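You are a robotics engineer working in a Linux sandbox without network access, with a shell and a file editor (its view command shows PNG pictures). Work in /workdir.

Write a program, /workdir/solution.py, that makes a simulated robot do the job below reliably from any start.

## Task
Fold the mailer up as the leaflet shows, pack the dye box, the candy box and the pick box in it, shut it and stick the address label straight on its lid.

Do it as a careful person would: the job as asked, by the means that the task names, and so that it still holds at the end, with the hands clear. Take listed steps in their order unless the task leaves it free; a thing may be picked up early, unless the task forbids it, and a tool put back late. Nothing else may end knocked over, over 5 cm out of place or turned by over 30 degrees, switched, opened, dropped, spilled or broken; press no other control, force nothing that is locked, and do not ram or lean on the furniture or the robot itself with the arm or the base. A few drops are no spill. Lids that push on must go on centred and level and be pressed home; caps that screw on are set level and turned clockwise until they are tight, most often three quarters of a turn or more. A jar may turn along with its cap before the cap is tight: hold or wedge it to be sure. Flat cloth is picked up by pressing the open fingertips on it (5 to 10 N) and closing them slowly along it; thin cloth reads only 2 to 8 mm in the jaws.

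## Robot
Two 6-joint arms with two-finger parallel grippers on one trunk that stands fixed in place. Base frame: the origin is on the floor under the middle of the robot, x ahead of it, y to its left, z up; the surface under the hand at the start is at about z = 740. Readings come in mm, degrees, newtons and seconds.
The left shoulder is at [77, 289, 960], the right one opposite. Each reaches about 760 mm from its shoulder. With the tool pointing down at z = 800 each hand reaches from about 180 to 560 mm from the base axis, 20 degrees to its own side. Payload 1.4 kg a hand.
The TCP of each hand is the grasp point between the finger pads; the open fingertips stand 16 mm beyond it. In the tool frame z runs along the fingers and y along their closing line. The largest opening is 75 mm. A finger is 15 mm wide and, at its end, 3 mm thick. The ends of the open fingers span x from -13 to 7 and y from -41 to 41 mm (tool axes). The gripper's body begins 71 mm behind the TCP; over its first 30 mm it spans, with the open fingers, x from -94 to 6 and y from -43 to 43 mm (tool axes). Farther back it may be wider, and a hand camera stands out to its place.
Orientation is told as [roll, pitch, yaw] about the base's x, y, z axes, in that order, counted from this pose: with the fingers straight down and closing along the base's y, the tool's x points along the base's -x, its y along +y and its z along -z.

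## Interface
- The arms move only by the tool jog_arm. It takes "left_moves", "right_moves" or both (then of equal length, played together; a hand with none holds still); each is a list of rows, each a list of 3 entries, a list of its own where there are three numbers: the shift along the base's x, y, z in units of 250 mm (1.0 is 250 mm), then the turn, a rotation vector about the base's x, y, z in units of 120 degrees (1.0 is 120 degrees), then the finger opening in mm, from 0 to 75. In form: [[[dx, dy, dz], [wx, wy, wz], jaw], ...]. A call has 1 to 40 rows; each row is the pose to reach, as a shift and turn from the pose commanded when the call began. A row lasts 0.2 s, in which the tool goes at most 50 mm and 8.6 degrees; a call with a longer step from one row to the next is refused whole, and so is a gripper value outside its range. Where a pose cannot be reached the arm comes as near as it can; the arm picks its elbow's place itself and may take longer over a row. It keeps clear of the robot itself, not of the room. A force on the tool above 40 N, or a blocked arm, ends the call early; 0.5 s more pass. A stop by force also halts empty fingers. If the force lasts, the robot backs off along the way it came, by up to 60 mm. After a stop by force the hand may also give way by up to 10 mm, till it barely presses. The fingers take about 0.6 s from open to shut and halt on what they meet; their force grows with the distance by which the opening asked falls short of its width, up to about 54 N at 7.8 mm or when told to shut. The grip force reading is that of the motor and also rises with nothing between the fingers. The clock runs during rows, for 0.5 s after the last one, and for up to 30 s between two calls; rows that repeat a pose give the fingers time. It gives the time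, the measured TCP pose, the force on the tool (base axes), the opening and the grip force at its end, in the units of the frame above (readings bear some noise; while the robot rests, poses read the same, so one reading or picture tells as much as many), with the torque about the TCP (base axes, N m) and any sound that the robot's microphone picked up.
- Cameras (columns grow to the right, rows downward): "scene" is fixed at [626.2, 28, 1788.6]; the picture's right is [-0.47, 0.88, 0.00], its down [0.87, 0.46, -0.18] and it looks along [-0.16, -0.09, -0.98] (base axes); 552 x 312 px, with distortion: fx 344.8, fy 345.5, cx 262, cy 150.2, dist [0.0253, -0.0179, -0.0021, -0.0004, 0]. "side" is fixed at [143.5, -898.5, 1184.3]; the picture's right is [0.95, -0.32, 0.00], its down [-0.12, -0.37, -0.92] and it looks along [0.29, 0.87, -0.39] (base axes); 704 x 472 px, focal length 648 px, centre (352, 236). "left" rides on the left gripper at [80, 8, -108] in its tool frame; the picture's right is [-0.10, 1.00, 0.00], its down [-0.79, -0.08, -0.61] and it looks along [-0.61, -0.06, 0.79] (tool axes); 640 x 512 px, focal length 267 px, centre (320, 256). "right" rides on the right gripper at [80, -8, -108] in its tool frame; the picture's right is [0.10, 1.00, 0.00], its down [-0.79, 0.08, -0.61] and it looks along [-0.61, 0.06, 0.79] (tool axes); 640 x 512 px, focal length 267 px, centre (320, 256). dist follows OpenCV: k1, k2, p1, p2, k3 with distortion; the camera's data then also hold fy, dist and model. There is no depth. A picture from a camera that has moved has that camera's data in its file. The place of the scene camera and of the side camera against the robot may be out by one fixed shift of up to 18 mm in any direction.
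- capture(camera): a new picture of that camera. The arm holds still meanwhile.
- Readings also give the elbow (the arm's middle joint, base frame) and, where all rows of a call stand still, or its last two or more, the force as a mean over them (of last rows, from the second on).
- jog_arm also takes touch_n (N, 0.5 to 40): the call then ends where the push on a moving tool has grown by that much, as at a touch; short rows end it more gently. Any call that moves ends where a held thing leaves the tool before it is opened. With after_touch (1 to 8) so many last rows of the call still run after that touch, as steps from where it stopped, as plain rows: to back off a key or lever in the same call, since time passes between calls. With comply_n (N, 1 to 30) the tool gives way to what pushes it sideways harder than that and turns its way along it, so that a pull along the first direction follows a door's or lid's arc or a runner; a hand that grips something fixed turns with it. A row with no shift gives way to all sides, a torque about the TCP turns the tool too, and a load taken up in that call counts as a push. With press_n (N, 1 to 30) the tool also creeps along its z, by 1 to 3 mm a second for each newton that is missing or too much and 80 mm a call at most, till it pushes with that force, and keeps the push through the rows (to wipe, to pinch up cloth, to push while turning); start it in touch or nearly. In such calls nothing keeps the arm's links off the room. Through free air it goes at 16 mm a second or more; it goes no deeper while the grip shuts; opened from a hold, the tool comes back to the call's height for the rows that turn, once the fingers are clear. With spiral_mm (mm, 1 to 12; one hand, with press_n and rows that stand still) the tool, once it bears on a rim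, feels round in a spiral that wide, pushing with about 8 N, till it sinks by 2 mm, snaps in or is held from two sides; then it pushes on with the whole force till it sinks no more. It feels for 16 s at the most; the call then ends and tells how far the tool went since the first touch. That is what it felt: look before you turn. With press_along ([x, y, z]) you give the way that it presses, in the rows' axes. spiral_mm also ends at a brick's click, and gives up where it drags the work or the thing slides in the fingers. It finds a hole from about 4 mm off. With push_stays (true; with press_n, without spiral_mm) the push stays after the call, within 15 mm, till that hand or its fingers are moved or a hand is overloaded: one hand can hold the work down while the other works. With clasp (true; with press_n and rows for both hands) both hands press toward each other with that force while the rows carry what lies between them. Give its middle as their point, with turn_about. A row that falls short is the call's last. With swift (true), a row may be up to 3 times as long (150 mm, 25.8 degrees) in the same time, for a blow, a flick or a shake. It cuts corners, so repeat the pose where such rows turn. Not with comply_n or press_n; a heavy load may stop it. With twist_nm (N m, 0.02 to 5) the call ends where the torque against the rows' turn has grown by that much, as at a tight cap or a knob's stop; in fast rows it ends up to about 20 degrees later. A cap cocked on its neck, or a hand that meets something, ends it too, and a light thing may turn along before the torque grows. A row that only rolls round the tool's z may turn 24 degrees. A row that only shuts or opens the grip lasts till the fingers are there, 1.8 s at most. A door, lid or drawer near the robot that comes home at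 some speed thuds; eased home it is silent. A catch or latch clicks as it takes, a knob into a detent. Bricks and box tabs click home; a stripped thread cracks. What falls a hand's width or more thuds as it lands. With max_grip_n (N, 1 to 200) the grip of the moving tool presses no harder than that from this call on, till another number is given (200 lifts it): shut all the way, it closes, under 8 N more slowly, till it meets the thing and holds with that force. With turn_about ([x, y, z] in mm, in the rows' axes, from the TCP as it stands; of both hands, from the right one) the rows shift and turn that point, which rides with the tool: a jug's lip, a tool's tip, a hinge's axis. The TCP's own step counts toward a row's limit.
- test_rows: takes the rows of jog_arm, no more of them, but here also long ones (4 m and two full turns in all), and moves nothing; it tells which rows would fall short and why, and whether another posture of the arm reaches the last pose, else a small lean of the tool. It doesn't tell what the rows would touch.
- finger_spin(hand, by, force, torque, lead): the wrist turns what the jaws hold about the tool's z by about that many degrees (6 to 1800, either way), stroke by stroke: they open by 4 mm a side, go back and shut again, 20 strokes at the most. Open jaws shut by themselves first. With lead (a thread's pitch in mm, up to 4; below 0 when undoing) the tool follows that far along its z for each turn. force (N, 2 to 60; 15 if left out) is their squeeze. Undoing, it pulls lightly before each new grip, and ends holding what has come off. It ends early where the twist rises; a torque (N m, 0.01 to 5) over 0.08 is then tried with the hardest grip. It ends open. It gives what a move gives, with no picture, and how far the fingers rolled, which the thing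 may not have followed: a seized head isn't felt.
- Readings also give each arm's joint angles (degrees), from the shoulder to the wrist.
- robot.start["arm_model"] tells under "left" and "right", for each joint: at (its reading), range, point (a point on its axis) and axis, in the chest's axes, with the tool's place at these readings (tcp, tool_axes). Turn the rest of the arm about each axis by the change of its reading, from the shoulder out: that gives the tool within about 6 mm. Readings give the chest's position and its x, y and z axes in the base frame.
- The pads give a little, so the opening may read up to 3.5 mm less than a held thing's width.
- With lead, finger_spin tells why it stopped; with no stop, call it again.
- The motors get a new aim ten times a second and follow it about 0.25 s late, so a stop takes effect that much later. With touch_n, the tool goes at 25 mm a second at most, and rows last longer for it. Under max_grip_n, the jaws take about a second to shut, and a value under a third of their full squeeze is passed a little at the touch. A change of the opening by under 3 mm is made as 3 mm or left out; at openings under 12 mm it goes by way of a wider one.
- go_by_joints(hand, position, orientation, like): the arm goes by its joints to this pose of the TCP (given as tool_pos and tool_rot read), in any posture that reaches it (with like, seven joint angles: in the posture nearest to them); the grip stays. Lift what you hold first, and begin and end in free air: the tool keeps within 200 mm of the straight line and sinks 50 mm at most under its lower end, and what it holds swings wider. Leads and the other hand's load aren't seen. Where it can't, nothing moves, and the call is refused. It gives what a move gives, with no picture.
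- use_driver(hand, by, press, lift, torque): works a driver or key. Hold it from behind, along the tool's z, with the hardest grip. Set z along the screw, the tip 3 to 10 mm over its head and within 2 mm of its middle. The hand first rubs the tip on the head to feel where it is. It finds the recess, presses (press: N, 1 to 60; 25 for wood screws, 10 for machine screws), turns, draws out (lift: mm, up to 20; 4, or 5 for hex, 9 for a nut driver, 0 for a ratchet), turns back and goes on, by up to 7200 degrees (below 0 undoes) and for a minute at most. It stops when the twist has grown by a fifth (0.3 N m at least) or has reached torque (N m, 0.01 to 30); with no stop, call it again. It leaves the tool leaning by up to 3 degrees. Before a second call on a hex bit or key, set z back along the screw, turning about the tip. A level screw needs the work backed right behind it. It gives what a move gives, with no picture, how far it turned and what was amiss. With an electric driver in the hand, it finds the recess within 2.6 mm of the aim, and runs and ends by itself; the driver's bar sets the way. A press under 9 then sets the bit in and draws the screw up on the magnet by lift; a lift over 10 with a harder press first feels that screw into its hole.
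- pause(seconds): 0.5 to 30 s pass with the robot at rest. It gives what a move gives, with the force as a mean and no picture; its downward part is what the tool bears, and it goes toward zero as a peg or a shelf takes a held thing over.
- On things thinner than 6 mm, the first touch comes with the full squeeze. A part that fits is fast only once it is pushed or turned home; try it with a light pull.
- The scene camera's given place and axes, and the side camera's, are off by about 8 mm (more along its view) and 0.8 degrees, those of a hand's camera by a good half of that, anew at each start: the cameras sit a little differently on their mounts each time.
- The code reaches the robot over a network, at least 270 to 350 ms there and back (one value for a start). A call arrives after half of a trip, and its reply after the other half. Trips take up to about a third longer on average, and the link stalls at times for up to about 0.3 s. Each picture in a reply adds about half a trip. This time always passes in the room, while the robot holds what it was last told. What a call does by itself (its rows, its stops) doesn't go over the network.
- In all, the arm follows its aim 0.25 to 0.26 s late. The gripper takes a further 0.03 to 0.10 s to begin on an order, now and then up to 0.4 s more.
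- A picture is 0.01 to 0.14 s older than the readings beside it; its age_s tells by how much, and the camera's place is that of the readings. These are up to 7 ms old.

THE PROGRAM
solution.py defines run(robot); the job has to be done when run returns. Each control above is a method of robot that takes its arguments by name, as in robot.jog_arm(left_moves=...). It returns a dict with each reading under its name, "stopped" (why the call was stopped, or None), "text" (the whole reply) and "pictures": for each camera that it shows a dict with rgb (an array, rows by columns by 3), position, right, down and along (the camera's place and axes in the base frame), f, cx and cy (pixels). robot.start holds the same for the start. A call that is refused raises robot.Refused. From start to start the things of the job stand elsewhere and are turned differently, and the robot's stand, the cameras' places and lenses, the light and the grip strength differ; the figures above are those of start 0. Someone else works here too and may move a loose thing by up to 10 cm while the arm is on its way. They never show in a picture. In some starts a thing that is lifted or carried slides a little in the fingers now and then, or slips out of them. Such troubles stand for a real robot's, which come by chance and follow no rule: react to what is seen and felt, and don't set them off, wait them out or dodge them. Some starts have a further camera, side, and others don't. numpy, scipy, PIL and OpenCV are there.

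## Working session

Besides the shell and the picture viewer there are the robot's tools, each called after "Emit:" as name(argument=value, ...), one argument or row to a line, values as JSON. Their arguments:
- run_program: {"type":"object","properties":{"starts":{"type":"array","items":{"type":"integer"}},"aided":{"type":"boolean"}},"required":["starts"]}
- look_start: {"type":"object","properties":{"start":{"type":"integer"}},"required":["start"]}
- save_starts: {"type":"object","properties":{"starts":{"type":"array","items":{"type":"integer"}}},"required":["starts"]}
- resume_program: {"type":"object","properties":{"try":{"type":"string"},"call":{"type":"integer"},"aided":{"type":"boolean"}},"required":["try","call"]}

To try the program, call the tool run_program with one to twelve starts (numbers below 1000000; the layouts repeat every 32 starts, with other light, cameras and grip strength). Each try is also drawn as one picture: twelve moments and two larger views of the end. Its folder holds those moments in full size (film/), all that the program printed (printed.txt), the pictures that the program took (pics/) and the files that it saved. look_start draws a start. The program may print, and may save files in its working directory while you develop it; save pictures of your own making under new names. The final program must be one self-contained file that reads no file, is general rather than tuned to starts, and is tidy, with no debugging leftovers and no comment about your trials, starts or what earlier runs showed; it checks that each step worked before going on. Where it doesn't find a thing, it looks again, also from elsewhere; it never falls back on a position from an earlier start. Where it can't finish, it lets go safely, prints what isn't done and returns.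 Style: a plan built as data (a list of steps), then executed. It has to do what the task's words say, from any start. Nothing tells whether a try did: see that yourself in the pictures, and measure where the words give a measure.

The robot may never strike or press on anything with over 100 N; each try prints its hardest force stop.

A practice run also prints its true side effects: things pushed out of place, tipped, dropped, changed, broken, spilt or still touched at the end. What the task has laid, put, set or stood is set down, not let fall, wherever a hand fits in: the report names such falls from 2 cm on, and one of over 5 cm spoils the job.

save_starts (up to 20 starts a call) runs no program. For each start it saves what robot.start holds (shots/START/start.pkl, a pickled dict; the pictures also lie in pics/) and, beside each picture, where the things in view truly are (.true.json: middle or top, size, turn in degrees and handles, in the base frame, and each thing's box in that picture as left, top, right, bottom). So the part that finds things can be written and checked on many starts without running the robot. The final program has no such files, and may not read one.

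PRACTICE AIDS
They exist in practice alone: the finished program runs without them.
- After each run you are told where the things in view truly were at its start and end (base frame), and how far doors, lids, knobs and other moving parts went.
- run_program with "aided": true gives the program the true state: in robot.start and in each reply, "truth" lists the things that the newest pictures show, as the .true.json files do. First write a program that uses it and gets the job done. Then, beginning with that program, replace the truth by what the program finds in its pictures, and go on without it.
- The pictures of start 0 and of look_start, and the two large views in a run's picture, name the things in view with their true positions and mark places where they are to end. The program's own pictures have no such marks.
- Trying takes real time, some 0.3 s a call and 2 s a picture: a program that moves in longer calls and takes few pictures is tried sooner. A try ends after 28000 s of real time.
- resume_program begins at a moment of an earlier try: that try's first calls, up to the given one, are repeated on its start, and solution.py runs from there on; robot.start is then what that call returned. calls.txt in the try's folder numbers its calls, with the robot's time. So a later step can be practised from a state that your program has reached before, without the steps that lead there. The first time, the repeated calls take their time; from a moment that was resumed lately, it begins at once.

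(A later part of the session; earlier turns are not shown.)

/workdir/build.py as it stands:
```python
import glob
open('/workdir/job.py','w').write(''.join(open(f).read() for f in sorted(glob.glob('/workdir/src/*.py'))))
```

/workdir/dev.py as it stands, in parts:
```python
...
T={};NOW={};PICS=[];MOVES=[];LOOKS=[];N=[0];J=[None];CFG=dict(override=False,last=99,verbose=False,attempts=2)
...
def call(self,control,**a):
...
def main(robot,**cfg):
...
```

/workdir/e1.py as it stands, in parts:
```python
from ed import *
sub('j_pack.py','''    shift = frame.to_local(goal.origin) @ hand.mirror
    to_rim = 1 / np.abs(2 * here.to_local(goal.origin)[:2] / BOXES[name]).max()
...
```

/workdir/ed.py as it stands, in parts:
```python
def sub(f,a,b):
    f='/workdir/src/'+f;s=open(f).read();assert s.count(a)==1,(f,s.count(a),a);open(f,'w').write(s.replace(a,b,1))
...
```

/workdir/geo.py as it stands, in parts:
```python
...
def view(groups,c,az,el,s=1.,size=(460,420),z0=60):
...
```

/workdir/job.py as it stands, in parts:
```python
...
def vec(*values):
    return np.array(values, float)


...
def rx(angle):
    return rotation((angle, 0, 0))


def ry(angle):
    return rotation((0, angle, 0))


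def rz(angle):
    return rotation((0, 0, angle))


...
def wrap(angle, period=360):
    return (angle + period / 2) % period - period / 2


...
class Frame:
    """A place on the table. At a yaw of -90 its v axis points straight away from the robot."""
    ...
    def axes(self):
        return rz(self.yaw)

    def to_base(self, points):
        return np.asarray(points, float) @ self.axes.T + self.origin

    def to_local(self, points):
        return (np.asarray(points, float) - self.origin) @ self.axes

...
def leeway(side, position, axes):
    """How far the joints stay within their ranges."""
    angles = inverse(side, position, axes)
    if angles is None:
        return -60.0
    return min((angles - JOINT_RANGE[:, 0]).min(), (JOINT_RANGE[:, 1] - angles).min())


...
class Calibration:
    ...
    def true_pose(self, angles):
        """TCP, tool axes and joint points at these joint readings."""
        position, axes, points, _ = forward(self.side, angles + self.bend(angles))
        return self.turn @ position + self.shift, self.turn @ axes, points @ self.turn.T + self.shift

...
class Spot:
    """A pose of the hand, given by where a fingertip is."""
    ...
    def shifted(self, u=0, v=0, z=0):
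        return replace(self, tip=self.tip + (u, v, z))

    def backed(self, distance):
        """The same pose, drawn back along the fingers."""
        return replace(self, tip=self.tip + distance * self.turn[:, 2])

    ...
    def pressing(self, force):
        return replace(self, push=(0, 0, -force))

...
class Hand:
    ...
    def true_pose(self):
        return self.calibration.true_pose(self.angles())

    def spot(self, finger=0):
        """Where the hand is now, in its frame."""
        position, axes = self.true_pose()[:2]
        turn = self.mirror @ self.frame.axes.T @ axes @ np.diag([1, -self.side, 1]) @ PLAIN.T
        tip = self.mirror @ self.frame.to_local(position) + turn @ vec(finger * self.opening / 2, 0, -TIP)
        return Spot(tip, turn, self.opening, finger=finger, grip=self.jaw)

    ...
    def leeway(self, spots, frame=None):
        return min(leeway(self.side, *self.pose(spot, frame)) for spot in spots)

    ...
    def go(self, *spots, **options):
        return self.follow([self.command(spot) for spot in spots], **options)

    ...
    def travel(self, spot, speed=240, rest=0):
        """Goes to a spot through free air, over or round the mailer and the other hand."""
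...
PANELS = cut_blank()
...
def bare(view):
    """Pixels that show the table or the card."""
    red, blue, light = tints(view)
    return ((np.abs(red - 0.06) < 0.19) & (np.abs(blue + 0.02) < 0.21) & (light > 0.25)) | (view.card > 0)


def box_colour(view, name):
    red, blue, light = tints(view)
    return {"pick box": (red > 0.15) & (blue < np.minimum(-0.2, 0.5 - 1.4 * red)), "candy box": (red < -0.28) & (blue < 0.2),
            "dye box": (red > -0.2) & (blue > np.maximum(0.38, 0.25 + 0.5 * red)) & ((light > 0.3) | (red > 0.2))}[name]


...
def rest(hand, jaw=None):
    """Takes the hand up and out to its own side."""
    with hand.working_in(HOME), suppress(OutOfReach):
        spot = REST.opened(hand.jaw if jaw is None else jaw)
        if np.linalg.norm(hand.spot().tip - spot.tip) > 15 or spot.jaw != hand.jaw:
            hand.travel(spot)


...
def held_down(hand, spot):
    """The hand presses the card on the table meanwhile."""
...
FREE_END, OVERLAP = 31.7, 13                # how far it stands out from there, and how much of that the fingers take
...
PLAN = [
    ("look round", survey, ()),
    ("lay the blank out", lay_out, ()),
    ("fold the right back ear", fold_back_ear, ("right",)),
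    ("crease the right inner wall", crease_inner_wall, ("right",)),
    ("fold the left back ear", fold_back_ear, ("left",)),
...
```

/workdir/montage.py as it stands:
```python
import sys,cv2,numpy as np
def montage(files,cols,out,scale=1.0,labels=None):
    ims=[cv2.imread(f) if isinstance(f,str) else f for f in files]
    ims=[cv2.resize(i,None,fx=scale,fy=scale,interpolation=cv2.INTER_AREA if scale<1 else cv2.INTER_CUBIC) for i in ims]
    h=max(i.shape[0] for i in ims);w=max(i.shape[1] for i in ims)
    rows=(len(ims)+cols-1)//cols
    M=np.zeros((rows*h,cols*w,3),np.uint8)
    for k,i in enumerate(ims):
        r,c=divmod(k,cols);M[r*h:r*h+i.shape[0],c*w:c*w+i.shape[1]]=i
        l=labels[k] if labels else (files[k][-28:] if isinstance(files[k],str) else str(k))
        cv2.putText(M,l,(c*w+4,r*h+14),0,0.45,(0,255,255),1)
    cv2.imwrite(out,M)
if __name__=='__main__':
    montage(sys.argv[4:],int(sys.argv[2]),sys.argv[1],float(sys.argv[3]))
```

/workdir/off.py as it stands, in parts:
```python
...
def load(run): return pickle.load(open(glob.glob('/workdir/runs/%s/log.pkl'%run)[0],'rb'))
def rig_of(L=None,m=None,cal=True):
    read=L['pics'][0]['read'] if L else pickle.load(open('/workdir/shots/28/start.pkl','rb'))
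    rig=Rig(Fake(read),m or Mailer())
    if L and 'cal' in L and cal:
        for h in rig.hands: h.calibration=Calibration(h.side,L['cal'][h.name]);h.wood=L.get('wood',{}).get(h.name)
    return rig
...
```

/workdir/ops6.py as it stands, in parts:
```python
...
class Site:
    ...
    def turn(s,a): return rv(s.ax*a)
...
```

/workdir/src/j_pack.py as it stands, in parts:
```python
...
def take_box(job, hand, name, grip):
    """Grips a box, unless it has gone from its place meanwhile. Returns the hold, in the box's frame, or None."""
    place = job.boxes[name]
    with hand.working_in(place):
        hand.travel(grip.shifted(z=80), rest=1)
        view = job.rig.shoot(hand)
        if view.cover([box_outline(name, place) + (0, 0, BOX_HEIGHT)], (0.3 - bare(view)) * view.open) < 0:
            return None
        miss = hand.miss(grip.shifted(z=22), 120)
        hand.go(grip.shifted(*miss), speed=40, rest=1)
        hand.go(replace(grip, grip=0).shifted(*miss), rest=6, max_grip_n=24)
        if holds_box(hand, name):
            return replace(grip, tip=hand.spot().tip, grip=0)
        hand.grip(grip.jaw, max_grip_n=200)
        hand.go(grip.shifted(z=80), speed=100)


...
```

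View /workdir/v/a.png

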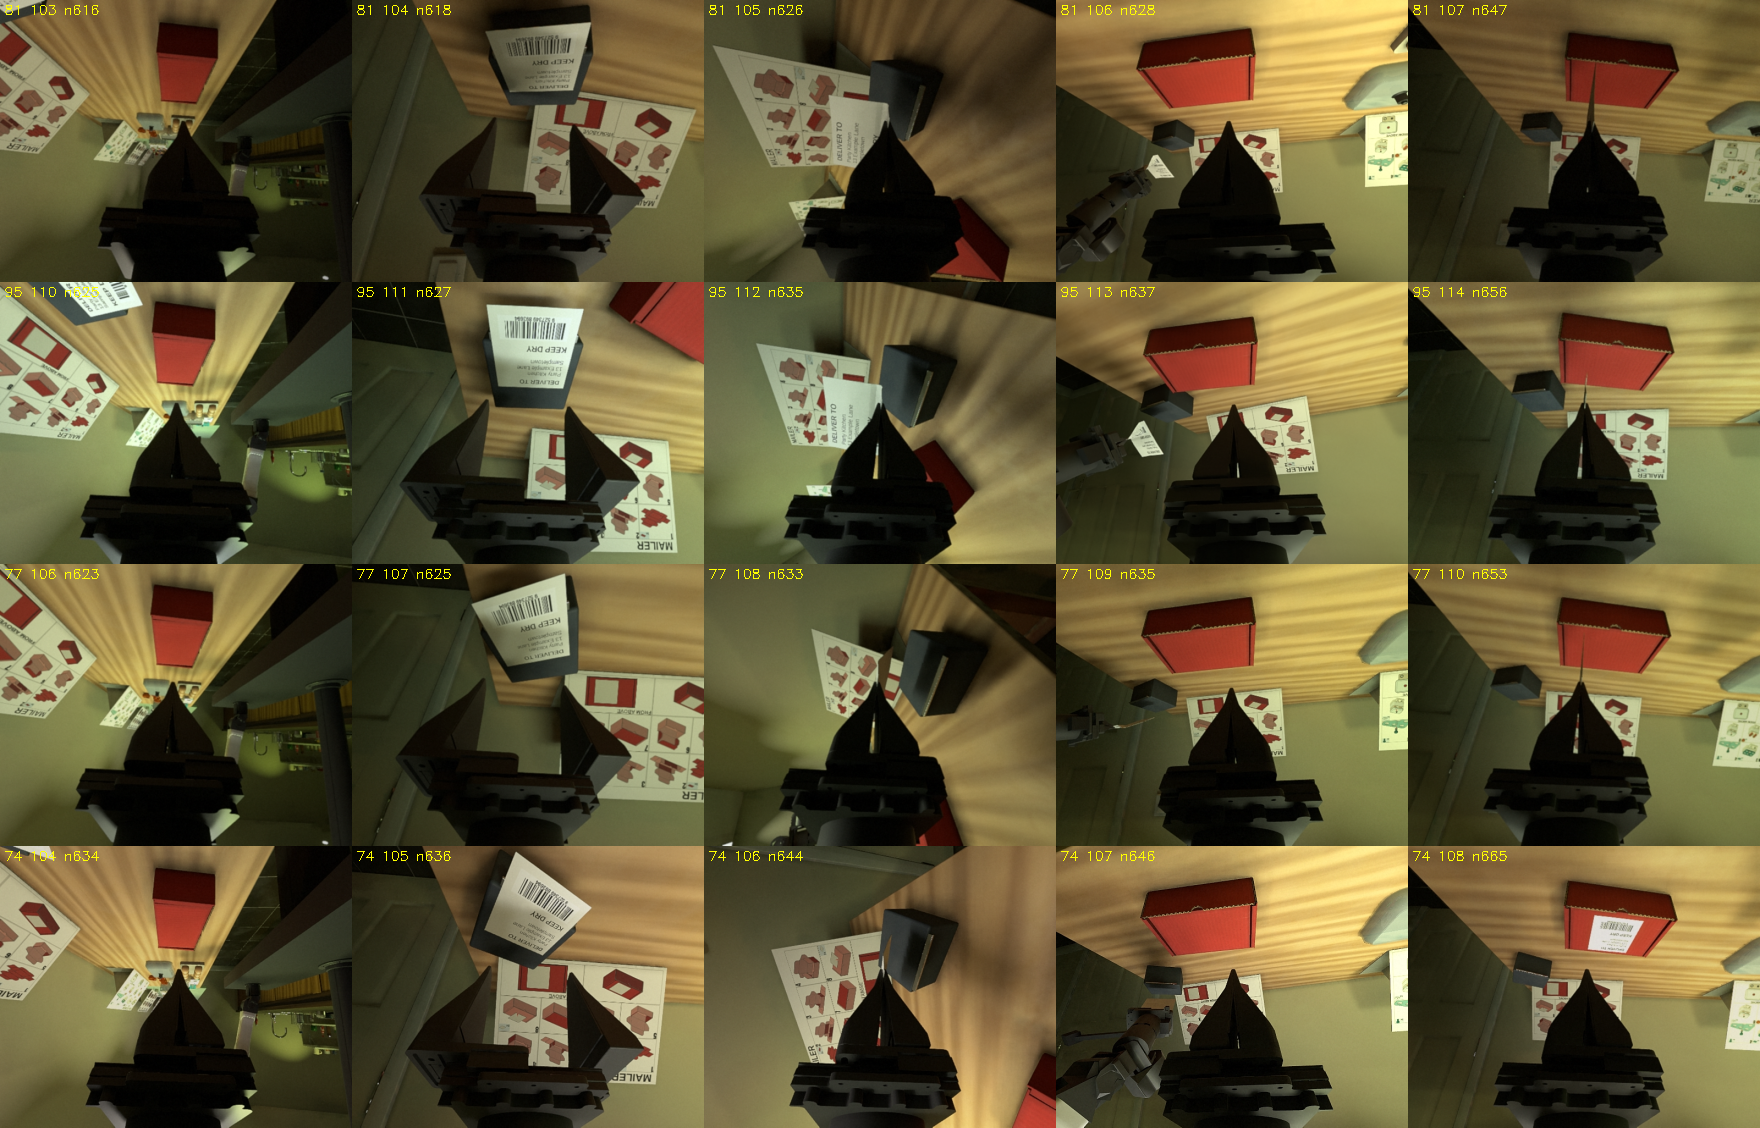

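```bash
cd /workdir && cat > t1.py <<'E'
from off import *
import os
for d in sorted(glob.glob('runs/13[5-6]_*')):
    L=pickle.load(open(d+'/log.pkl','rb'));rig=rig_of(L);ps=L['pics']
    tk=[m for m in L['moves'] if any(w.startswith('take_label') for w in m['where'])]
    if not tk: continue
    print(d[5:])
    first=[p for p in ps if p['n']>=tk[0]['n']-1][:7]
    for p in first:
        t=[t for t in p['truth'] if t['name']=='address label']
        if not t: continue
        t=t[0];rig.last=p['read'];pos,ax,_=rig.right.true_pose();tip=pos+16*ax[:,2]
        c=(vec(*t['centre'])-tip)@ax
        ml=[x for x in p['truth'] if x['name']=='mailer']
        rel=Frame(*ml[0]['centre'][:2],ml[0]['yaw']).to_local(t['centre']) if ml else None
        print('  n',p['n'],p['cam'],'in tool',c.round(1),'jaw %.1f'%rig.right.opening,'on mailer',rel if rel is None else rel.round(),t['yaw'],{k:v for k,v in t.items() if k not in('name','centre','yaw','box','size')})
E
python3 t1.py | cut -c1-190
```

```text
135_start2
  n 686 right in tool [ 171.8 -101.2   73.7] jaw 0.0 on mailer [284. 120.  75.] -84.0 {'tilt': 0, 'foot_top_z': [814.0, 816.0]}
  n 688 right in tool [44.  -2.5 68.8] jaw 75.0 on mailer [284. 120.  75.] -84.0 {'tilt': 0, 'foot_top_z': [814.0, 816.0]}
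  n 693 scene in tool [-33.7 -11.4  15. ] jaw 0.0 on mailer [284. 120.  87.] -84.0 {'tilt': 0, 'foot_top_z': [814.0, 840.0]}
  n 704 right in tool [40.4 -5.8 68.3] jaw 74.7 on mailer [285. 119.  75.] -84.0 {'tilt': 0, 'foot_top_z': [814.0, 816.0]}
  n 709 scene in tool [-32.4 -11.8  15.6] jaw 0.0 on mailer [285. 119.  87.] -84.0 {'tilt': 0, 'foot_top_z': [814.0, 840.0]}
  n 719 scene in tool [-115.9  -62.3  127.3] jaw 27.9 on mailer [285. 117.  75.] -85.0 {'tilt': 0, 'foot_top_z': [814.0, 816.0]}
  n 720 side in tool [-115.9  -62.3  127.3] jaw 27.9 on mailer [285. 117.  75.] -85.0 {'tilt': 0, 'foot_top_z': [814.0, 816.0]}
135_start20
  n 618 right in tool [ 187.2 -255.4   61. ] jaw 0.0 on mailer [310. 261.  75.] -86.0 {'tilt': 0, 'foot_top_z': [814.0, 816.0]}
  n 620 right in tool [30.6 -1.4 73.7] jaw 75.0 on mailer [310. 261.  75.] -86.0 {'tilt': 0, 'foot_top_z': [814.0, 816.0]}
  n 627 right in tool [-32.6  25.4 107.8] jaw 0.0 on mailer [310. 261.  75.] -86.0 {'tilt': 0, 'foot_top_z': [814.0, 816.0]}
  n 628 scene in tool [-32.6  25.4 107.8] jaw 0.0 on mailer [310. 261.  75.] -86.0 {'tilt': 0, 'foot_top_z': [814.0, 816.0]}
  n 639 right in tool [25.5 -4.1 74.7] jaw 75.0 on mailer [310. 261.  75.] -86.0 {'tilt': 0, 'foot_top_z': [814.0, 816.0]}
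  n 646 right in tool [-37.5  25.2 107.8] jaw 0.0 on mailer [310. 261.  75.] -86.0 {'tilt': 0, 'foot_top_z': [814.0, 816.0]}
  n 647 scene in tool [-37.5  25.2 107.8] jaw 0.0 on mailer [310. 261.  75.] -86.0 {'tilt': 0, 'foot_top_z': [814.0, 816.0]}
135_start28
  n 658 right in tool [  85.8 -152.9  149.2] jaw 0.0 on mailer [173. 161.  75.] -121.0 {'tilt': 0, 'foot_top_z': [814.0, 816.0]}
  n 660 right in tool [30.7 -1.5 72.3] jaw 74.8 on mailer [173. 161.  75.] -121.0 {'tilt': 0, 'foot_top_z': [814.0, 816.0]}
  n 667 right in tool [-36.9   8.1  35.5] jaw 0.0 on mailer [161. 137. 146.] -115.0 {'tilt': 49, 'foot_top_z': [847.0, 924.0]}
  n 669 left in tool [-36.9   8.3  35.7] jaw 0.0 on mailer [161. 137. 146.] -115.0 {'tilt': 49, 'foot_top_z': [848.0, 924.0]}
  n 674 left in tool [-35.6   9.9  35.1] jaw 0.0 on mailer [ -2.  -1. 108.] -91.0 {'tilt': 40, 'foot_top_z': [815.0, 882.0]}
  n 691 right in tool [-31.2  61.9 198.6] jaw 0.0 on mailer [-1.  7. 71.] -97.0 {'tilt': 2, 'foot_top_z': [809.0, 814.0]}
  n 693 right in tool [ -4.3  75.9 267.3] jaw 0.0 on mailer [-1.  7. 71.] -97.0 {'tilt': 2, 'foot_top_z': [809.0, 814.0]}
135_start6
  n 638 right in tool [ 116.8 -168.6  122.7] jaw 0.0 on mailer [215. 168.  75.] -87.0 {'tilt': 0, 'foot_top_z': [814.0, 816.0]}
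  n 640 right in tool [26.6 -1.7 74.5] jaw 75.1 on mailer [215. 168.  75.] -87.0 {'tilt': 0, 'foot_top_z': [814.0, 816.0]}
  n 645 scene in tool [-36.1 -21.8  35.8] jaw 0.0 on mailer [218. 170.  84.] -84.0 {'tilt': 0, 'foot_top_z': [814.0, 834.0]}
  n 656 right in tool [19.2 -2.  76.7] jaw 74.5 on mailer [218. 170.  75.] -85.0 {'tilt': 0, 'foot_top_z': [814.0, 816.0]}
  n 663 right in tool [-30.8   0.7  39.4] jaw 0.0 on mailer [225. 145. 150.] -80.0 {'tilt': 39, 'foot_top_z': [856.0, 923.0]}
  n 665 left in tool [-30.5   0.6  39.5] jaw 0.0 on mailer [225. 145. 150.] -80.0 {'tilt': 39, 'foot_top_z': [857.0, 923.0]}
  n 670 left in tool [-33.3   3.7  39.9] jaw 0.0 on mailer [  1.  -2. 113.] -96.0 {'tilt': 28, 'foot_top_z': [827.0, 879.0]}
135_start9
  n 639 right in tool [ 170.7 -269.5   72.8] jaw 0.0 on mailer [292. 264.  75.] -97.0 {'tilt': 0, 'foot_top_z': [814.0, 816.0]}
  n 641 right in tool [23.1  0.6 79.2] jaw 74.8 on mailer [292. 264.  75.] -97.0 {'tilt': 0, 'foot_top_z': [814.0, 816.0]}
  n 646 scene in tool [-42.6 -26.   40.9] jaw 0.0 on mailer [292. 266.  84.] -97.0 {'tilt': 0, 'foot_top_z': [814.0, 834.0]}
  n 657 right in tool [19.2  2.6 81.3] jaw 74.8 on mailer [292. 264.  75.] -97.0 {'tilt': 0, 'foot_top_z': [814.0, 816.0]}
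  n 662 scene in tool [-44.4 -26.8  39.9] jaw 0.0 on mailer [292. 267.  84.] -97.0 {'tilt': 0, 'foot_top_z': [814.0, 835.0]}
  n 672 scene in tool [-288.   -91.4  130. ] jaw 28.1 on mailer [293. 265.  75.] -97.0 {'tilt': 0, 'foot_top_z': [814.0, 816.0]}
  n 673 side in tool [-288.   -91.4  130. ] jaw 28.1 on mailer [293. 265.  75.] -97.0 {'tilt': 0, 'foot_top_z': [814.0, 816.0]}
136_start74
  n 634 right in tool [ 119.  -221.7  119.6] jaw 0.0 on mailer [220. 227.  75.] -117.0 {'tilt': 0, 'foot_top_z': [814.0, 816.0]}
  n 636 right in tool [26.9  1.4 74. ] jaw 75.1 on mailer [220. 227.  75.] -117.0 {'tilt': 0, 'foot_top_z': [814.0, 816.0]}
  n 644 right in tool [-39.4   1.9  37.6] jaw 0.0 on mailer [210. 202. 153.] -118.0 {'tilt': 45, 'foot_top_z': [860.0, 927.0]}
  n 646 left in tool [-38.3   0.1  37.7] jaw 0.0 on mailer [211. 202. 154.] -118.0 {'tilt': 45, 'foot_top_z': [860.0, 927.0]}
  n 665 right in tool [-30.6  61.6 198.1] jaw 0.0 on mailer [ 1.  1. 72.] -98.0 {'tilt': 2, 'foot_top_z': [809.0, 814.0]}
  n 667 right in tool [ -1.7  79.2 265. ] jaw 0.0 on mailer [ 1.  1. 72.] -98.0 {'tilt': 2, 'foot_top_z': [809.0, 814.0]}
  n 669 right in tool [ 16.8  32.3 122.8] jaw 0.0 on mailer [ 1.  1. 72.] -98.0 {'tilt': 2, 'foot_top_z': [809.0, 814.0]}
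136_start77
  n 623 right in tool [ 166.9 -188.7   79.6] jaw 0.0 on mailer [280. 203.  75.] -71.0 {'tilt': 0, 'foot_top_z': [814.0, 816.0]}
  n 625 right in tool [37.5 -5.1 68.8] jaw 74.9 on mailer [280. 203.  75.] -71.0 {'tilt': 0, 'foot_top_z': [814.0, 816.0]}
  n 633 right in tool [-28.7   5.2  29.5] jaw 0.0 on mailer [290. 184. 158.] -73.0 {'tilt': 32, 'foot_top_z': [871.0, 924.0]}
  n 635 left in tool [-28.6   5.1  29.5] jaw 0.0 on mailer [290. 184. 158.] -73.0 {'tilt': 33, 'foot_top_z': [871.0, 925.0]}
  n 653 right in tool [-18.   -1.4  38.1] jaw 0.0 on mailer [ 58. -78. 204.] 179.0 {'tilt': 90, 'foot_top_z': [883.0, 1005.0]}
  n 655 right in tool [-17.2  -8.4  38.8] jaw 0.0 on mailer [ 73.  42. 132.] 178.0 {'tilt': 108, 'foot_top_z': [820.0, 923.0]}
  n 656 scene in tool [-17.2  -7.5  39.3] jaw 0.0 on mailer [ 72.  42. 132.] 178.0 {'tilt': 108, 'foot_top_z': [820.0, 923.0]}
136_start78
  n 658 right in tool [ 154.8 -184.4   88.9] jaw 0.0 on mailer [259. 197.  75.] -88.0 {'tilt': 0, 'foot_top_z': [814.0, 816.0]}
  n 660 right in tool [37.7 -7.5 69.3] jaw 74.5 on mailer [259. 197.  75.] -88.0 {'tilt': 0, 'foot_top_z': [814.0, 816.0]}
  n 668 right in tool [-23.1   7.   31.2] jaw 0.0 on mailer [273. 171. 150.] -83.0 {'tilt': 52, 'foot_top_z': [849.0, 930.0]}
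  n 670 left in tool [-23.    6.2  32. ] jaw 0.0 on mailer [273. 171. 150.] -83.0 {'tilt': 52, 'foot_top_z': [850.0, 930.0]}
  n 689 right in tool [-20.5  43.8 196.7] jaw 0.0 on mailer [ 7.  1. 71.] -105.0 {'tilt': 2, 'foot_top_z': [809.0, 813.0]}
  n 691 right in tool [  0.6  64.7 261.5] jaw 0.0 on mailer [ 7.  1. 71.] -105.0 {'tilt': 2, 'foot_top_z': [809.0, 813.0]}
  n 693 right in tool [ 21.2  23.2 122.5] jaw 0.0 on mailer [ 7.  1. 71.] -105.0 {'tilt': 2, 'foot_top_z': [809.0, 813.0]}
136_start80
  n 630 right in tool [ 158.3 -320.7   87.2] jaw 0.0 on mailer [271. 338.  75.] -86.0 {'tilt': 0, 'foot_top_z': [814.0, 816.0]}
  n 632 right in tool [39.4 -5.9 64.3] jaw 74.5 on mailer [271. 338.  75.] -86.0 {'tilt': 0, 'foot_top_z': [814.0, 816.0]}
  n 640 right in tool [-31.1  11.   28.1] jaw 0.0 on mailer [284. 309. 149.] -82.0 {'tilt': 52, 'foot_top_z': [849.0, 929.0]}
  n 642 left in tool [-30.5   9.9  27.7] jaw 0.0 on mailer [284. 309. 150.] -82.0 {'tilt': 52, 'foot_top_z': [850.0, 929.0]}
  n 661 right in tool [-13.1  50.8 190.7] jaw 0.0 on mailer [ 7.  1. 71.] -101.0 {'tilt': 2, 'foot_top_z': [809.0, 814.0]}
  n 663 right in tool [  9.9  69.3 254. ] jaw 0.0 on mailer [ 7.  1. 71.] -101.0 {'tilt': 2, 'foot_top_z': [809.0, 814.0]}
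  n 665 right in tool [ 25.3  27.6 122.9] jaw 0.0 on mailer [ 7.  1. 71.] -101.0 {'tilt': 2, 'foot_top_z': [809.0, 814.0]}
136_start81
  n 616 right in tool [ 116.6 -237.2  123.5] jaw 0.0 on mailer [214. 253.  75.] -73.0 {'tilt': 0, 'foot_top_z': [814.0, 816.0]}
  n 618 right in tool [42.7  0.5 65.7] jaw 74.7 on mailer [214. 253.  75.] -73.0 {'tilt': 0, 'foot_top_z': [814.0, 816.0]}
  n 626 right in tool [-33.1 -15.5  12.2] jaw 0.3 on mailer [221. 229. 178.] -67.0 {'tilt': 39, 'foot_top_z': [887.0, 949.0]}
  n 628 left in tool [-33.2 -15.9  12.1] jaw 0.3 on mailer [221. 229. 179.] -67.0 {'tilt': 39, 'foot_top_z': [888.0, 950.0]}
  n 647 right in tool [-8.8  1.1 33.7] jaw 0.3 on mailer [ 61. -84. 205.] 179.0 {'tilt': 92, 'foot_top_z': [889.0, 1000.0]}
  n 649 right in tool [-9.7  0.5 33.6] jaw 0.3 on mailer [  78. -127.  255.] 179.0 {'tilt': 92, 'foot_top_z': [933.0, 1056.0]}
  n 651 right in tool [-8.1 -0.9 36. ] jaw 0.3 on mailer [ 69.  31. 139.] -174.0 {'tilt': 116, 'foot_top_z': [825.0, 934.0]}
136_start94
  n 620 right in tool [ 153.8 -182.5   91.5] jaw 0.0 on mailer [259. 190.  75.] -76.0 {'tilt': 0, 'foot_top_z': [814.0, 816.0]}
  n 622 right in tool [34.5 -7.3 71.9] jaw 75.0 on mailer [259. 190.  75.] -76.0 {'tilt': 0, 'foot_top_z': [814.0, 816.0]}
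  n 630 right in tool [-23.1   4.5  35.5] jaw 0.0 on mailer [273. 162. 148.] -71.0 {'tilt': 48, 'foot_top_z': [849.0, 927.0]}
  n 632 left in tool [-22.9   4.6  35.7] jaw 0.0 on mailer [273. 162. 148.] -71.0 {'tilt': 48, 'foot_top_z': [850.0, 927.0]}
  n 651 right in tool [-27.5  46.  197.7] jaw 0.0 on mailer [ 9. -0. 71.] -95.0 {'tilt': 2, 'foot_top_z': [809.0, 813.0]}
  n 653 right in tool [  0.1  63.4 263.8] jaw 0.0 on mailer [ 9. -0. 71.] -95.0 {'tilt': 2, 'foot_top_z': [809.0, 813.0]}
  n 655 right in tool [ 14.   21.5 123.7] jaw 0.0 on mailer [ 9. -0. 71.] -95.0 {'tilt': 2, 'foot_top_z': [809.0, 813.0]}
136_start95
  n 625 right in tool [  97.9 -119.9  136.8] jaw 0.0 on mailer [188. 129.  75.] -83.0 {'tilt': 0, 'foot_top_z': [814.0, 816.0]}
  n 627 right in tool [31.4 -2.2 71.8] jaw 74.9 on mailer [188. 129.  75.] -83.0 {'tilt': 0, 'foot_top_z': [814.0, 816.0]}
  n 635 right in tool [-30.8 -18.3  17.7] jaw 0.4 on mailer [196. 104. 182.] -76.0 {'tilt': 47, 'foot_top_z': [886.0, 957.0]}
  n 637 left in tool [-29.5 -18.4  17.6] jaw 0.4 on mailer [197. 104. 182.] -76.0 {'tilt': 47, 'foot_top_z': [886.0, 958.0]}
  n 656 right in tool [-37.1   0.3  32.9] jaw 0.4 on mailer [ 57. -67. 219.] 168.0 {'tilt': 93, 'foot_top_z': [892.0, 1025.0]}
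  n 658 right in tool [-37.3  -2.1  31.6] jaw 0.4 on mailer [ 71.  52. 141.] 163.0 {'tilt': 118, 'foot_top_z': [833.0, 929.0]}
  n 659 scene in tool [-37.3  -2.1  31.6] jaw 0.4 on mailer [ 71.  52. 141.] 163.0 {'tilt': 118, 'foot_top_z': [833.0, 929.0]}
```

```bash
cd /workdir && cat exp.py | head -40; cat ed.py; cat src/g_place.py | sed -n 1,107p
```

```text
import dev,job,traceback
from dev import *
WATCH={'shut_lid':('side',),'take_label':('side','hand'),'stick_label':('side','hand'),'fold_flap':('side',),'press_home':('side',)}
_follow=Hand.follow
def follow(hand,*a,**k):
    heard=_follow(hand,*a,**k);st=[f for f in traceback.extract_stack() if f.filename.endswith('job.py')]
    names=[f.name for f in st]
    for f in st:
        if f.name in WATCH and not {'rest','look','held_by_front','picture'}&set(names):
            j=J[0];n0=len(PICS)
            tell(j,' %s:%d %s%s'%(f.name,f.lineno,hand.name[0],'C'*heard.count('click')),hand,[hand.name if c=='hand' else c for c in WATCH[f.name]],{'press_home':(hand.name+' wall top',hand.name+' inner',hand.name+' outer'),'take_label':(),'stick_label':()}.get(f.name,('lid','flap')))
            if 'label' in f.name: print('      L',T['address label']['centre'],T['address label']['yaw'])
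    return heard
Hand.follow=follow
def run(robot): dev.main(robot,override=True,attempts=1,verbose=True)
def sub(f,a,b):
    f='/workdir/src/'+f;s=open(f).read();assert s.count(a)==1,(f,s.count(a),a);open(f,'w').write(s.replace(a,b,1))
def between(f,a,b,new):
    f='/workdir/src/'+f;s=open(f).read();i=s.index(a);k=s.index(b,i+1) if b else len(s);open(f,'w').write(s[:i]+new+s[k:])


# ---------------------------------------------------------------- choosing places

LOCAL = Frame(0, 0, 0)
SLAB = vec(174, TABLE + 120)    # the arms keep off the robot's foot up to this edge: x and z


def clearance(beside, above):
    """The least distance from a block, of points that are so far beside it and above it; negative within it."""
    return (np.hypot(np.maximum(beside, 0), np.maximum(above, 0)) + np.minimum(np.maximum(beside, above), 0)).min()


class Demand:
    """What some work asks of a place: that the hands reach its spots, and room for them and for what they work on."""

    def __init__(self, job, spots, body, foot, avoid=None, obstacles=None):
        self.table, self.body, self.obstacles = job.table, body, obstacles
        self.avoid = avoid or job.table.clear_of([box_outline(*box) for box in job.boxes.items()])
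        self.poses = [(hand.side, *hand.pose(spot, LOCAL)) for hand, spot in spots]
        hands = np.vstack([np.vstack(gripper_parts(spot.jaw)) @ axes.T + position - LOCAL.origin
                           for (_, spot), (_, position, axes) in zip(spots, self.poses)])
        self.hands = hands[hands[:, 2] < max(150, hands[:, 2].min() + 1)]
        self.low = np.vstack([points[points[:, 2] < BOX_HEIGHT + 20] for points in (body, hands)])
        self.foot = np.vstack([foot, *(hand.mirror @ spot.tip for hand, spot in spots if spot.tip[2] < 6)])

    def margins(self, place):
        """How much there is to spare, in degrees of the joints' ranges or in units of 4 mm."""
        axes, shift, table = place.axes, vec(place.x, place.y, 0), self.table
        reach = min(leeway(side, axes @ position + shift, axes @ turn) for side, position, turn in self.poses)
        body, hands, low, foot = map(place.to_base, (self.body, self.hands, self.low, self.foot))
        lengths = (clearance(table.room(hands), self.hands[:, 2] - CLUTTER), table.room(body).min() + 8,
                   clearance(self.avoid(low), self.low[:, 2] - BOX_HEIGHT) + 8, table.inset(foot).min() + 8,
                   table.inset(body).min() + 110, clearance(*(hands[:, ::2] - SLAB).T))
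        if self.obstacles is not None:
            lengths += (min(gap(self.obstacles, side, axes @ position + shift, axes @ turn, 70) for side, position, turn in self.poses),)
        return np.r_[reach, vec(*lengths) / 4]

    def allows(self, place):
        """Whether the hands get to their spots at all."""
        reach, things, _, _, _, _, slab, *card = self.margins(place)
        return min(reach - 2, things + 5, slab, *card) > 0

    def cost(self, place):
        margins = self.margins(place)
        return float((np.maximum(0, 8 - margins) ** 2 + 40 * np.maximum(0, 2 - margins)).sum())


def mailer_demand(job, spots, mailer=None, avoid=None):
    body = dense((mailer or job.mailer).changed((0, 0, 0)).polygons()) - LOCAL.origin
    return Demand(job, spots, body[body[:, 2] < CLUTTER + 10], rectangle(200, 90, shift=14), avoid)


def best_station(job, demand, near):
    """The best place for the mailer, facing the robot and not needlessly far from a given one."""
    def score(values):
        place = Frame(*values)
        return -demand.cost(place) - (place.distance(near) / 60) ** 2 - ((place.yaw + 90) / 8) ** 2

    grid = corners(job.table.front + np.arange(50, 300, 25), range(-150, 151, 30), range(-126, -53, 12))
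    return Frame(*climb(score, max(grid, key=score), (12, 15, 6))[0])


def blend(keys, step=15):
    """Places along a way through these (x, y, yaw), about so many mm or a third as many degrees apart."""
    legs = [np.linspace(a, b, 2 + int(np.abs((b - a) * (1, 1, 3)).max() / step))[1:] for a, b in zip(keys, keys[1:])]
    return np.vstack(legs)


def route(job, goal):
    """A way for the flat blank to a place, turning about its middle where there is most room."""
    middle, mailer = vec(0, 63, 0), job.mailer
    outline = (dense([panel.outline for panel in PANELS.values()], 25) - middle) @ (1, 1j, 0)
    start, end = mailer.to_base(middle)[:2], goal.to_base(middle)[:2]
    short = wrap(goal.yaw - mailer.yaw)

    def cost(way):
        points = (way[:, :2] @ (1, 1j))[:, None] + np.exp(1j * np.radians(way[:, 2:])) * outline
        points = np.dstack([points.real, points.imag])
        tight = np.maximum(0, 25 - job.table.room(points).min(axis=1))
        overhang = np.maximum(0, -20 - job.table.inset(points).min(axis=1))
        return tight.max() ** 2 + (tight ** 2).sum() / 20 + overhang.max() ** 2 / 100 + 3 * len(way)

    vias = [(start + end) / 2, *(end + corners(range(-120, 41, 20), range(-150, 151, 30)))]
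    ways = [blend([vec(*start, mailer.yaw), vec(*via, mailer.yaw + share * turn),
                   vec(*via, mailer.yaw + (1 - share) * turn), vec(*end, mailer.yaw + turn)])
            for turn in (short, short - math.copysign(360, short)) if abs(turn) < 230 for via in vias for share in (0, 0.25, 0.5)]
    return [Frame(*(way[:2] - (rz(way[2]) @ middle)[:2]), wrap(way[2])) for way in min(ways, key=cost)]


def carry(job, hand, spot, way):
    """Takes the mailer along a way by the hold that the hand has on it."""
    if way:
        goals = [hand.command(spot.shifted(z=3), place) for place in [job.mailer] + way]
        job.mailer.put(way[-1])
        hand.follow(goals + [hand.command(spot)], speed=80, spin=25, rest=1)


def straight_way(start, goal):
    return [Frame(*values) for values in blend([vec(start.x, start.y, start.yaw), vec(goal.x, goal.y, goal.yaw)], 30)]


def way_to_station(job, spots):
    """The way to a better place for the work at these spots; empty if the present one will do."""
    demand = mailer_demand(job, spots)
    goal = best_station(job, demand, job.mailer)
    return [] if demand.cost(job.mailer) < demand.cost(goal) + 6 else straight_way(job.mailer, goal)
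```

```bash
cd /workdir && python3 - <<'E'
from ed import *
sub('j_pack.py','(0.3 - bare(view)) * view.open) < 0:','(box_colour(view, name) - 0.12) * view.open) < 0:')
E
python3 build.py; cat > exp2.py <<'E'
import dev,job,traceback
from dev import *
Z=2.5
def on(above,jaw=0,back=0,roll=0):
    s=Spot((34,-12-back,Z+above),rx(56)@rz(90),jaw).backed(FREE_END-OVERLAP)
    return replace(s,turn=s.turn@rz(roll))
def lab(j,tag,fr):
    for c in ('scene','side'):
        try: j.rig.call('capture',camera=c)
        except Trouble: continue
        t=NOW.get('address label')
        if t: break
    r=j.rig.right;s=''
    if t: s='%s y%.0f t%.0f z%s'%(fr.to_local(t['centre']).round(),wrap(t['yaw']-fr.yaw),t['tilt'],[round(z-740) for z in t['foot_top_z']])
    print(' ',tag,s,'F',(fr.axes.T@vec(*j.rig.last['right_contact_force'])).round())
def test(j):
    left,right=j.rig.hands;V=START%3
    P=PANELS['base'] if 'base' in PANELS else None
    fr=Frame(*j.mailer.to_base((0,50,0))[:2]);left.frame=right.frame=fr
    print('variant',V,'frame %.0f %.0f'%(fr.x,fr.y),'leeway',right.leeway([on(1)]))
    right.travel(on(150),120);right.go(on(55),speed=60,rest=3);lab(j,'over',fr)
    right.go(on(8),speed=20,rest=2);right.go(on(1).pressing(2),speed=20,rest=4);lab(j,'down',fr)
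    if V==0: spot=Spot((34,18,Z),ry(25))
    else: spot=Spot((-27,8,Z),ry(8)@rz(90))
    if V==2:
        first=[Spot((u,v,Z+1),ry(8)@rz(90)) for u,v in((20,30),(-25,34))]
        left.travel(first[0].shifted(z=90))
        for s in first:
            left.go(s.shifted(z=30),speed=80);left.go(s.shifted(z=4),s.pressing(9),speed=40,rest=3);left.go(s.shifted(z=30),speed=80)
    with held_down(left,spot.pressing(10)):
        lab(j,'held',fr)
        right.go(on(3,10),rest=4)
        for k in (1,2,3,4):
            right.go(on(3+2.5*k,10,6.3*k),speed=20,rest=1);lab(j,'back%d'%k,fr)
        right.go(on(60,10,40));lab(j,'up',fr)
    rest(right);lab(j,'end',fr)
def run(robot):
    PLAN[1:]=[('take',take_label,()),('test',test,())]
    dev.main(robot,override=False,attempts=1)
E
cat > solution.py <<'E'
import sys; sys.path.insert(0,'/workdir')
import exp2
def run(robot): exp2.run(robot)
E
python3 -c "import exp2"
```

```text
(no output)
```

Emit:
run_program(
  starts=[77,81,95,78,74,94,72,73,75,82,86,88],
  aided=true,
)

```text
start 77: the program ran to its end; ended at 175 s after 99 calls; force stops 0; side effects: none; picture: runs/137_start77/film.png
truly, at the start (base frame, mm): mailer middle [318.0, -29.0, 741.0], turned -107.0 degrees; dye box middle [301.0, 263.0, 748.0], turned -6.0 degrees; mailer inside top [322.0, -30.0, 743.0], turned -107.0 degrees; candy box middle [534.0, 268.0, 748.0], turned -99.0 degrees; pick box middle [375.0, -296.0, 748.0], turned -152.0 degrees; address label middle [583.0, -328.0, 815.0], turned -71.0 degrees; mailer right outer wall middle [278.0, -162.0, 741.0], turned to -0.0 degrees (shut 90.0, open 0.0); mailer right wall top middle [268.0, -198.0, 741.0], turned to 0.0 degrees (shut 90.0, open 0.0); mailer right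 inner wall middle [257.0, -235.0, 741.0], turned to 0.0 degrees (shut 90.0, open 0.0); mailer right back ear middle [371.0, -176.0, 741.0], turned to 0.0 degrees (shut 90.0, open 0.0); mailer left front ear middle [265.0, 119.0, 741.0], turned to -0.0 degrees (shut 90.0, open 0.0); mailer right front ear middle [193.0, -124.0, 741.0], turned to -0.0 degrees (shut 90.0, open 0.0); mailer front wall middle [228.0, -2.0, 741.0], turned to 0.0 degrees (shut 90.0, open 0.0); mailer left outer wall middle [357.0, 104.0, 741.0], turned to -0.0 degrees (shut 90.0, open 0.0); mailer left wall top middle [368.0, 141.0, 741.0], turned to 0.0 degrees (shut 90.0, open 0.0); mailer back wall middle [408.0, -56.0, 741.0], turned to -0.0 degrees (shut 90.0, open 0.0)
truly, at the end (base frame, mm): mailer middle [317.0, -29.0, 742.0], turned -107.0 degrees; dye box middle [301.0, 263.0, 748.0], turned -6.0 degrees; mailer inside top [321.0, -30.0, 743.0], turned -107.0 degrees; candy box middle [534.0, 268.0, 748.0], turned -99.0 degrees; pick box middle [375.0, -296.0, 748.0], turned -152.0 degrees; address label middle [363.0, -52.0, 744.0], turned -89.0 degrees; fresh egg middle [340.0, 406.0, 772.0], turned -90.0 degrees; fresh egg middle [268.0, 406.0, 772.0], turned -90.0 degrees; fresh egg middle [340.0, 468.0, 772.0], turned -90.0 degrees; fresh egg middle [268.0, 468.0, 772.0], turned -90.0 degrees; pulp tray middle [304.0, 468.0, 749.0], turned -90.0 degrees; mailer right inner wall middle [256.0, -234.0, 742.0], turned to -0.0 degrees (shut 90.0, open 0.0); mailer right wall top middle [267.0, -198.0, 742.0], turned to -0.0 degrees (shut 90.0, open 0.0); fresh egg middle [340.0, 530.0, 772.0], turned -90.0 degrees; fresh egg middle [268.0, 530.0, 772.0], turned -90.0 degrees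; mailer left inner wall middle [378.0, 177.0, 742.0], turned to -0.0 degrees (shut 90.0, open 0.0)
truly, parts that move: mailer right outer wall turns from 90 (shut) to 0 (open) degrees: -0 at the start, -0 to -0 on the way, 0 at the end; mailer right wall top turns from 90 (shut) to 0 (open) degrees: 0 at the start, 0 to 0 on the way, -0 at the end; mailer right inner wall turns from 90 (shut) to 0 (open) degrees: 0 at the start, 0 to 0 on the way, -0 at the end; mailer right back ear turns from 90 (shut) to 0 (open) degrees: 0 at the start, 0 to 0.1 on the way, 0.1 at the end; mailer left front ear turns from 90 (shut) to 0 (open) degrees: -0 at the start, -0 to -0 on the way, -0 at the end; mailer right front ear turns from 90 (shut) to 0 (open) degrees: -0 at the start, -0 to -0 on the way, -0 at the end; mailer front wall turns from 90 (shut) to 0 (open) degrees: 0 at the start, 0 to 0 on the way, 0 at the end; mailer left outer wall turns from 90 (shut) to 0 (open) degrees: -0 at the start, -0 to -0 on the way, 0 at the end
0 survey n51 t85 M 322,-28,-106 d4,1,1 
1 take_label n61 t116 M 322,-28,-106 d4,1,1 
variant 2 frame 370 -42 leeway 37.09897187531769
  over [10. -8. 42.] y5 t40 z[9, 75] F [-0. -0.  3.]
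  down [10. -2. 20.] y1 t16 z[3, 37] F [-0. -0.  2.]
  held [10. -5. 18.] y1 t22 z[3, 34] F [-1.  1. -1.]
  back1 [10. -7. 19.] y1 t1 z[3, 34] F [-1.  1.  1.]
  back2 [10. -7. 19.] y1 t1 z[3, 34] F [-1.  0.  1.]
  back3 [10. -7. 18.] y1 t0 z[3, 34] F [-0.  0.  0.]
  back4 [10. -7. 18.] y1 t0 z[3, 34] F [-2.  0.  0.]
  up [10. -7.  6.] y1 t0 z[3, 8] F [-1.  1. -2.]
  end [10. -7.  4.] y1 t0 z[3, 5] F [-0.  1.  1.]
2 test n97 t173 M 322,-28,-106 d5,1,1 
end M 322,-28,-106 d5,1,1  real 288

start 81: the program ran to its end; ended at 151 s after 87 calls; force stops 0; side effects: none; picture: runs/137_start81/film.png
truly, at the start (base frame, mm): mailer middle [417.0, -70.0, 741.0], turned -64.0 degrees; dye box middle [339.0, 260.0, 748.0], turned -129.0 degrees; mailer inside top [421.0, -68.0, 743.0], turned -64.0 degrees; candy box middle [452.0, 275.0, 748.0], turned -16.0 degrees; pick box middle [337.0, -327.0, 748.0], turned -145.0 degrees; address label middle [631.0, -251.0, 815.0], turned -73.0 degrees; mailer left front ear middle [278.0, 2.0, 741.0], turned to -0.0 degrees (shut 90.0, open 0.0); mailer left inner wall middle [322.0, 122.0, 741.0], turned to 0.0 degrees (shut 90.0, open 0.0); mailer left wall top middle [339.0, 88.0, 741.0], turned to 0.0 degrees (shut 90.0, open 0.0); mailer front wall middle [333.0, -112.0, 741.0], turned to 0.0 degrees (shut 90.0, open 0.0); mailer left outer wall middle [356.0, 54.0, 741.0], turned to -0.0 degrees (shut 90.0, open 0.0); mailer right front ear middle [390.0, -224.0, 741.0], turned to -0.0 degrees (shut 90.0, open 0.0); mailer left back ear middle [445.0, 84.0, 741.0], turned to 0.0 degrees (shut 90.0, open 0.0); mailer right outer wall middle [479.0, -194.0, 741.0], turned to -0.0 degrees (shut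 90.0, open 0.0); mailer right wall top middle [496.0, -229.0, 741.0], turned to 0.0 degrees (shut 90.0, open 0.0); mailer back wall middle [502.0, -29.0, 741.0], turned to -0.0 degrees (shut 90.0, open 0.0)
truly, at the end (base frame, mm): mailer middle [417.0, -71.0, 742.0], turned -64.0 degrees; dye box middle [339.0, 260.0, 748.0], turned -129.0 degrees; mailer inside top [421.0, -69.0, 743.0], turned -64.0 degrees; candy box middle [452.0, 275.0, 748.0], turned -16.0 degrees; pick box middle [337.0, -327.0, 748.0], turned -145.0 degrees; address label middle [462.0, -54.0, 744.0], turned -88.0 degrees; fresh egg middle [318.0, 406.0, 772.0], turned -90.0 degrees; fresh egg middle [390.0, 406.0, 772.0], turned -90.0 degrees; fresh egg middle [318.0, 468.0, 772.0], turned -90.0 degrees; pulp tray middle [354.0, 468.0, 749.0], turned -90.0 degrees; mailer right front ear middle [390.0, -225.0, 742.0], turned to -0.0 degrees (shut 90.0, open 0.0); fresh egg middle [318.0, 530.0, 772.0], turned -90.0 degrees; fresh egg middle [390.0, 530.0, 772.0], turned -90.0 degrees; mailer right inner wall middle [512.0, -263.0, 742.0], turned to -0.0 degrees (shut 90.0, open 0.0); mailer right wall top middle [495.0, -229.0, 742.0], turned to -0.0 degrees (shut 90.0, open 0.0); mailer right outer wall middle [478.0, -195.0, 742.0], turned to 0.0 degrees (shut 90.0, open 0.0)
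truly, parts that move: mailer left front ear turns from 90 (shut) to 0 (open) degrees: -0 at the start, -0 to -0 on the way, -0 at the end; mailer left inner wall turns from 90 (shut) to 0 (open) degrees: 0 at the start, 0 to 0 on the way, 0 at the end; mailer left wall top turns from 90 (shut) to 0 (open) degrees: 0 at the start, 0 to 0 on the way, -0 at the end; mailer front wall turns from 90 (shut) to 0 (open) degrees: 0 at the start, 0 to 0 on the way, 0 at the end; mailer left outer wall turns from 90 (shut) to 0 (open) degrees: -0 at the start, -0 to -0 on the way, 0 at the end; mailer right front ear turns from 90 (shut) to 0 (open) degrees: -0 at the start, -0 to -0 on the way, -0 at the end; mailer left back ear turns from 90 (shut) to 0 (open) degrees: 0 at the start, 0 to 0 on the way, 0 at the end; mailer right outer wall turns from 90 (shut) to 0 (open) degrees: -0 at the start, -0 to -0 on the way, 0 at the end
0 survey n47 t76 M 422,-71,-64 d5,-1,0 
1 take_label n57 t106 M 422,-71,-64 d5,-1,0 
variant 0 frame 467 -49 leeway 46.79694860645705
  over [  2. -14.  74.] y6 t52 z[36, 113] F [ 0. -1.  2.]
  down [  4. -18.  29.] y6 t51 z[3, 56] F [ 1. -2.  4.]
  held [ 5. -4. 15.] y2 t10 z[3, 27] F [-0.  0.  2.]
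  back1 [ 5. -5. 11.] y2 t0 z[3, 18] F [-1.  2. -4.]
  back2 [ 5. -5. 10.] y2 t0 z[3, 16] F [-0.  3. -4.]
  back3 [ 5. -5.  5.] y2 t0 z[3, 6] F [-1.  2. -4.]
  back4 [ 5. -5.  5.] y2 t0 z[3, 6] F [-1.  1. -4.]
  up [ 5. -5.  4.] y2 t0 z[3, 6] F [-1.  2. -2.]
  end [ 5. -5.  4.] y2 t0 z[3, 6] F [-1. -3. -1.]
2 test n85 t149 M 422,-71,-64 d5,-0,0 
end M 422,-71,-64 d5,-0,0  real 256

start 95: the program ran to its end; ended at 177 s after 100 calls; force stops 0; side effects: none; picture: runs/137_start95/film.png
truly, at the start (base frame, mm): mailer middle [339.0, -15.0, 741.0], turned -75.0 degrees; dye box middle [251.0, 311.0, 748.0], turned -152.0 degrees; mailer inside top [343.0, -14.0, 743.0], turned -75.0 degrees; candy box middle [364.0, 309.0, 748.0], turned 137.0 degrees; pick box middle [271.0, -282.0, 748.0], turned 162.0 degrees; address label middle [481.0, -283.0, 815.0], turned -83.0 degrees; mailer left outer wall middle [303.0, 119.0, 741.0], turned to -0.0 degrees (shut 90.0, open 0.0); mailer right outer wall middle [374.0, -149.0, 741.0], turned to -0.0 degrees (shut 90.0, open 0.0); mailer right wall top middle [384.0, -186.0, 741.0], turned to 0.0 degrees (shut 90.0, open 0.0); mailer left wall top middle [294.0, 156.0, 741.0], turned to 0.0 degrees (shut 90.0, open 0.0); mailer right inner wall middle [394.0, -223.0, 741.0], turned to 0.0 degrees (shut 90.0, open 0.0); mailer right front ear middle [282.0, -161.0, 741.0], turned to -0.0 degrees (shut 90.0, open 0.0); mailer left back ear middle [396.0, 131.0, 741.0], turned to 0.0 degrees (shut 90.0, open 0.0); mailer left inner wall middle [284.0, 192.0, 741.0], turned to 0.0 degrees (shut 90.0, open 0.0); mailer left front ear middle [217.0, 83.0, 741.0], turned to -0.0 degrees (shut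 90.0, open 0.0); mailer right back ear middle [461.0, -114.0, 741.0], turned to 0.0 degrees (shut 90.0, open 0.0)
truly, at the end (base frame, mm): mailer middle [340.0, -15.0, 742.0], turned -75.0 degrees; dye box middle [251.0, 311.0, 748.0], turned -152.0 degrees; mailer inside top [343.0, -14.0, 743.0], turned -75.0 degrees; candy box middle [364.0, 309.0, 748.0], turned 137.0 degrees; pick box middle [271.0, -282.0, 748.0], turned 162.0 degrees; address label middle [388.0, -5.0, 743.0], turned -88.0 degrees; fresh egg middle [340.0, 406.0, 772.0], turned -90.0 degrees; fresh egg middle [268.0, 406.0, 772.0], turned -90.0 degrees; fresh egg middle [340.0, 468.0, 772.0], turned -90.0 degrees; fresh egg middle [268.0, 468.0, 772.0], turned -90.0 degrees; pulp tray middle [304.0, 468.0, 749.0], turned -90.0 degrees; mailer right inner wall middle [395.0, -223.0, 742.0], turned to -0.0 degrees (shut 90.0, open 0.0); label feeder middle [515.0, -278.0, 777.0], turned -84.0 degrees; fresh egg middle [340.0, 530.0, 772.0], turned -90.0 degrees; mailer left inner wall middle [284.0, 192.0, 742.0], turned to -0.0 degrees (shut 90.0, open 0.0); mailer right wall top middle [385.0, -186.0, 742.0], turned to -0.0 degrees (shut 90.0, open 0.0)
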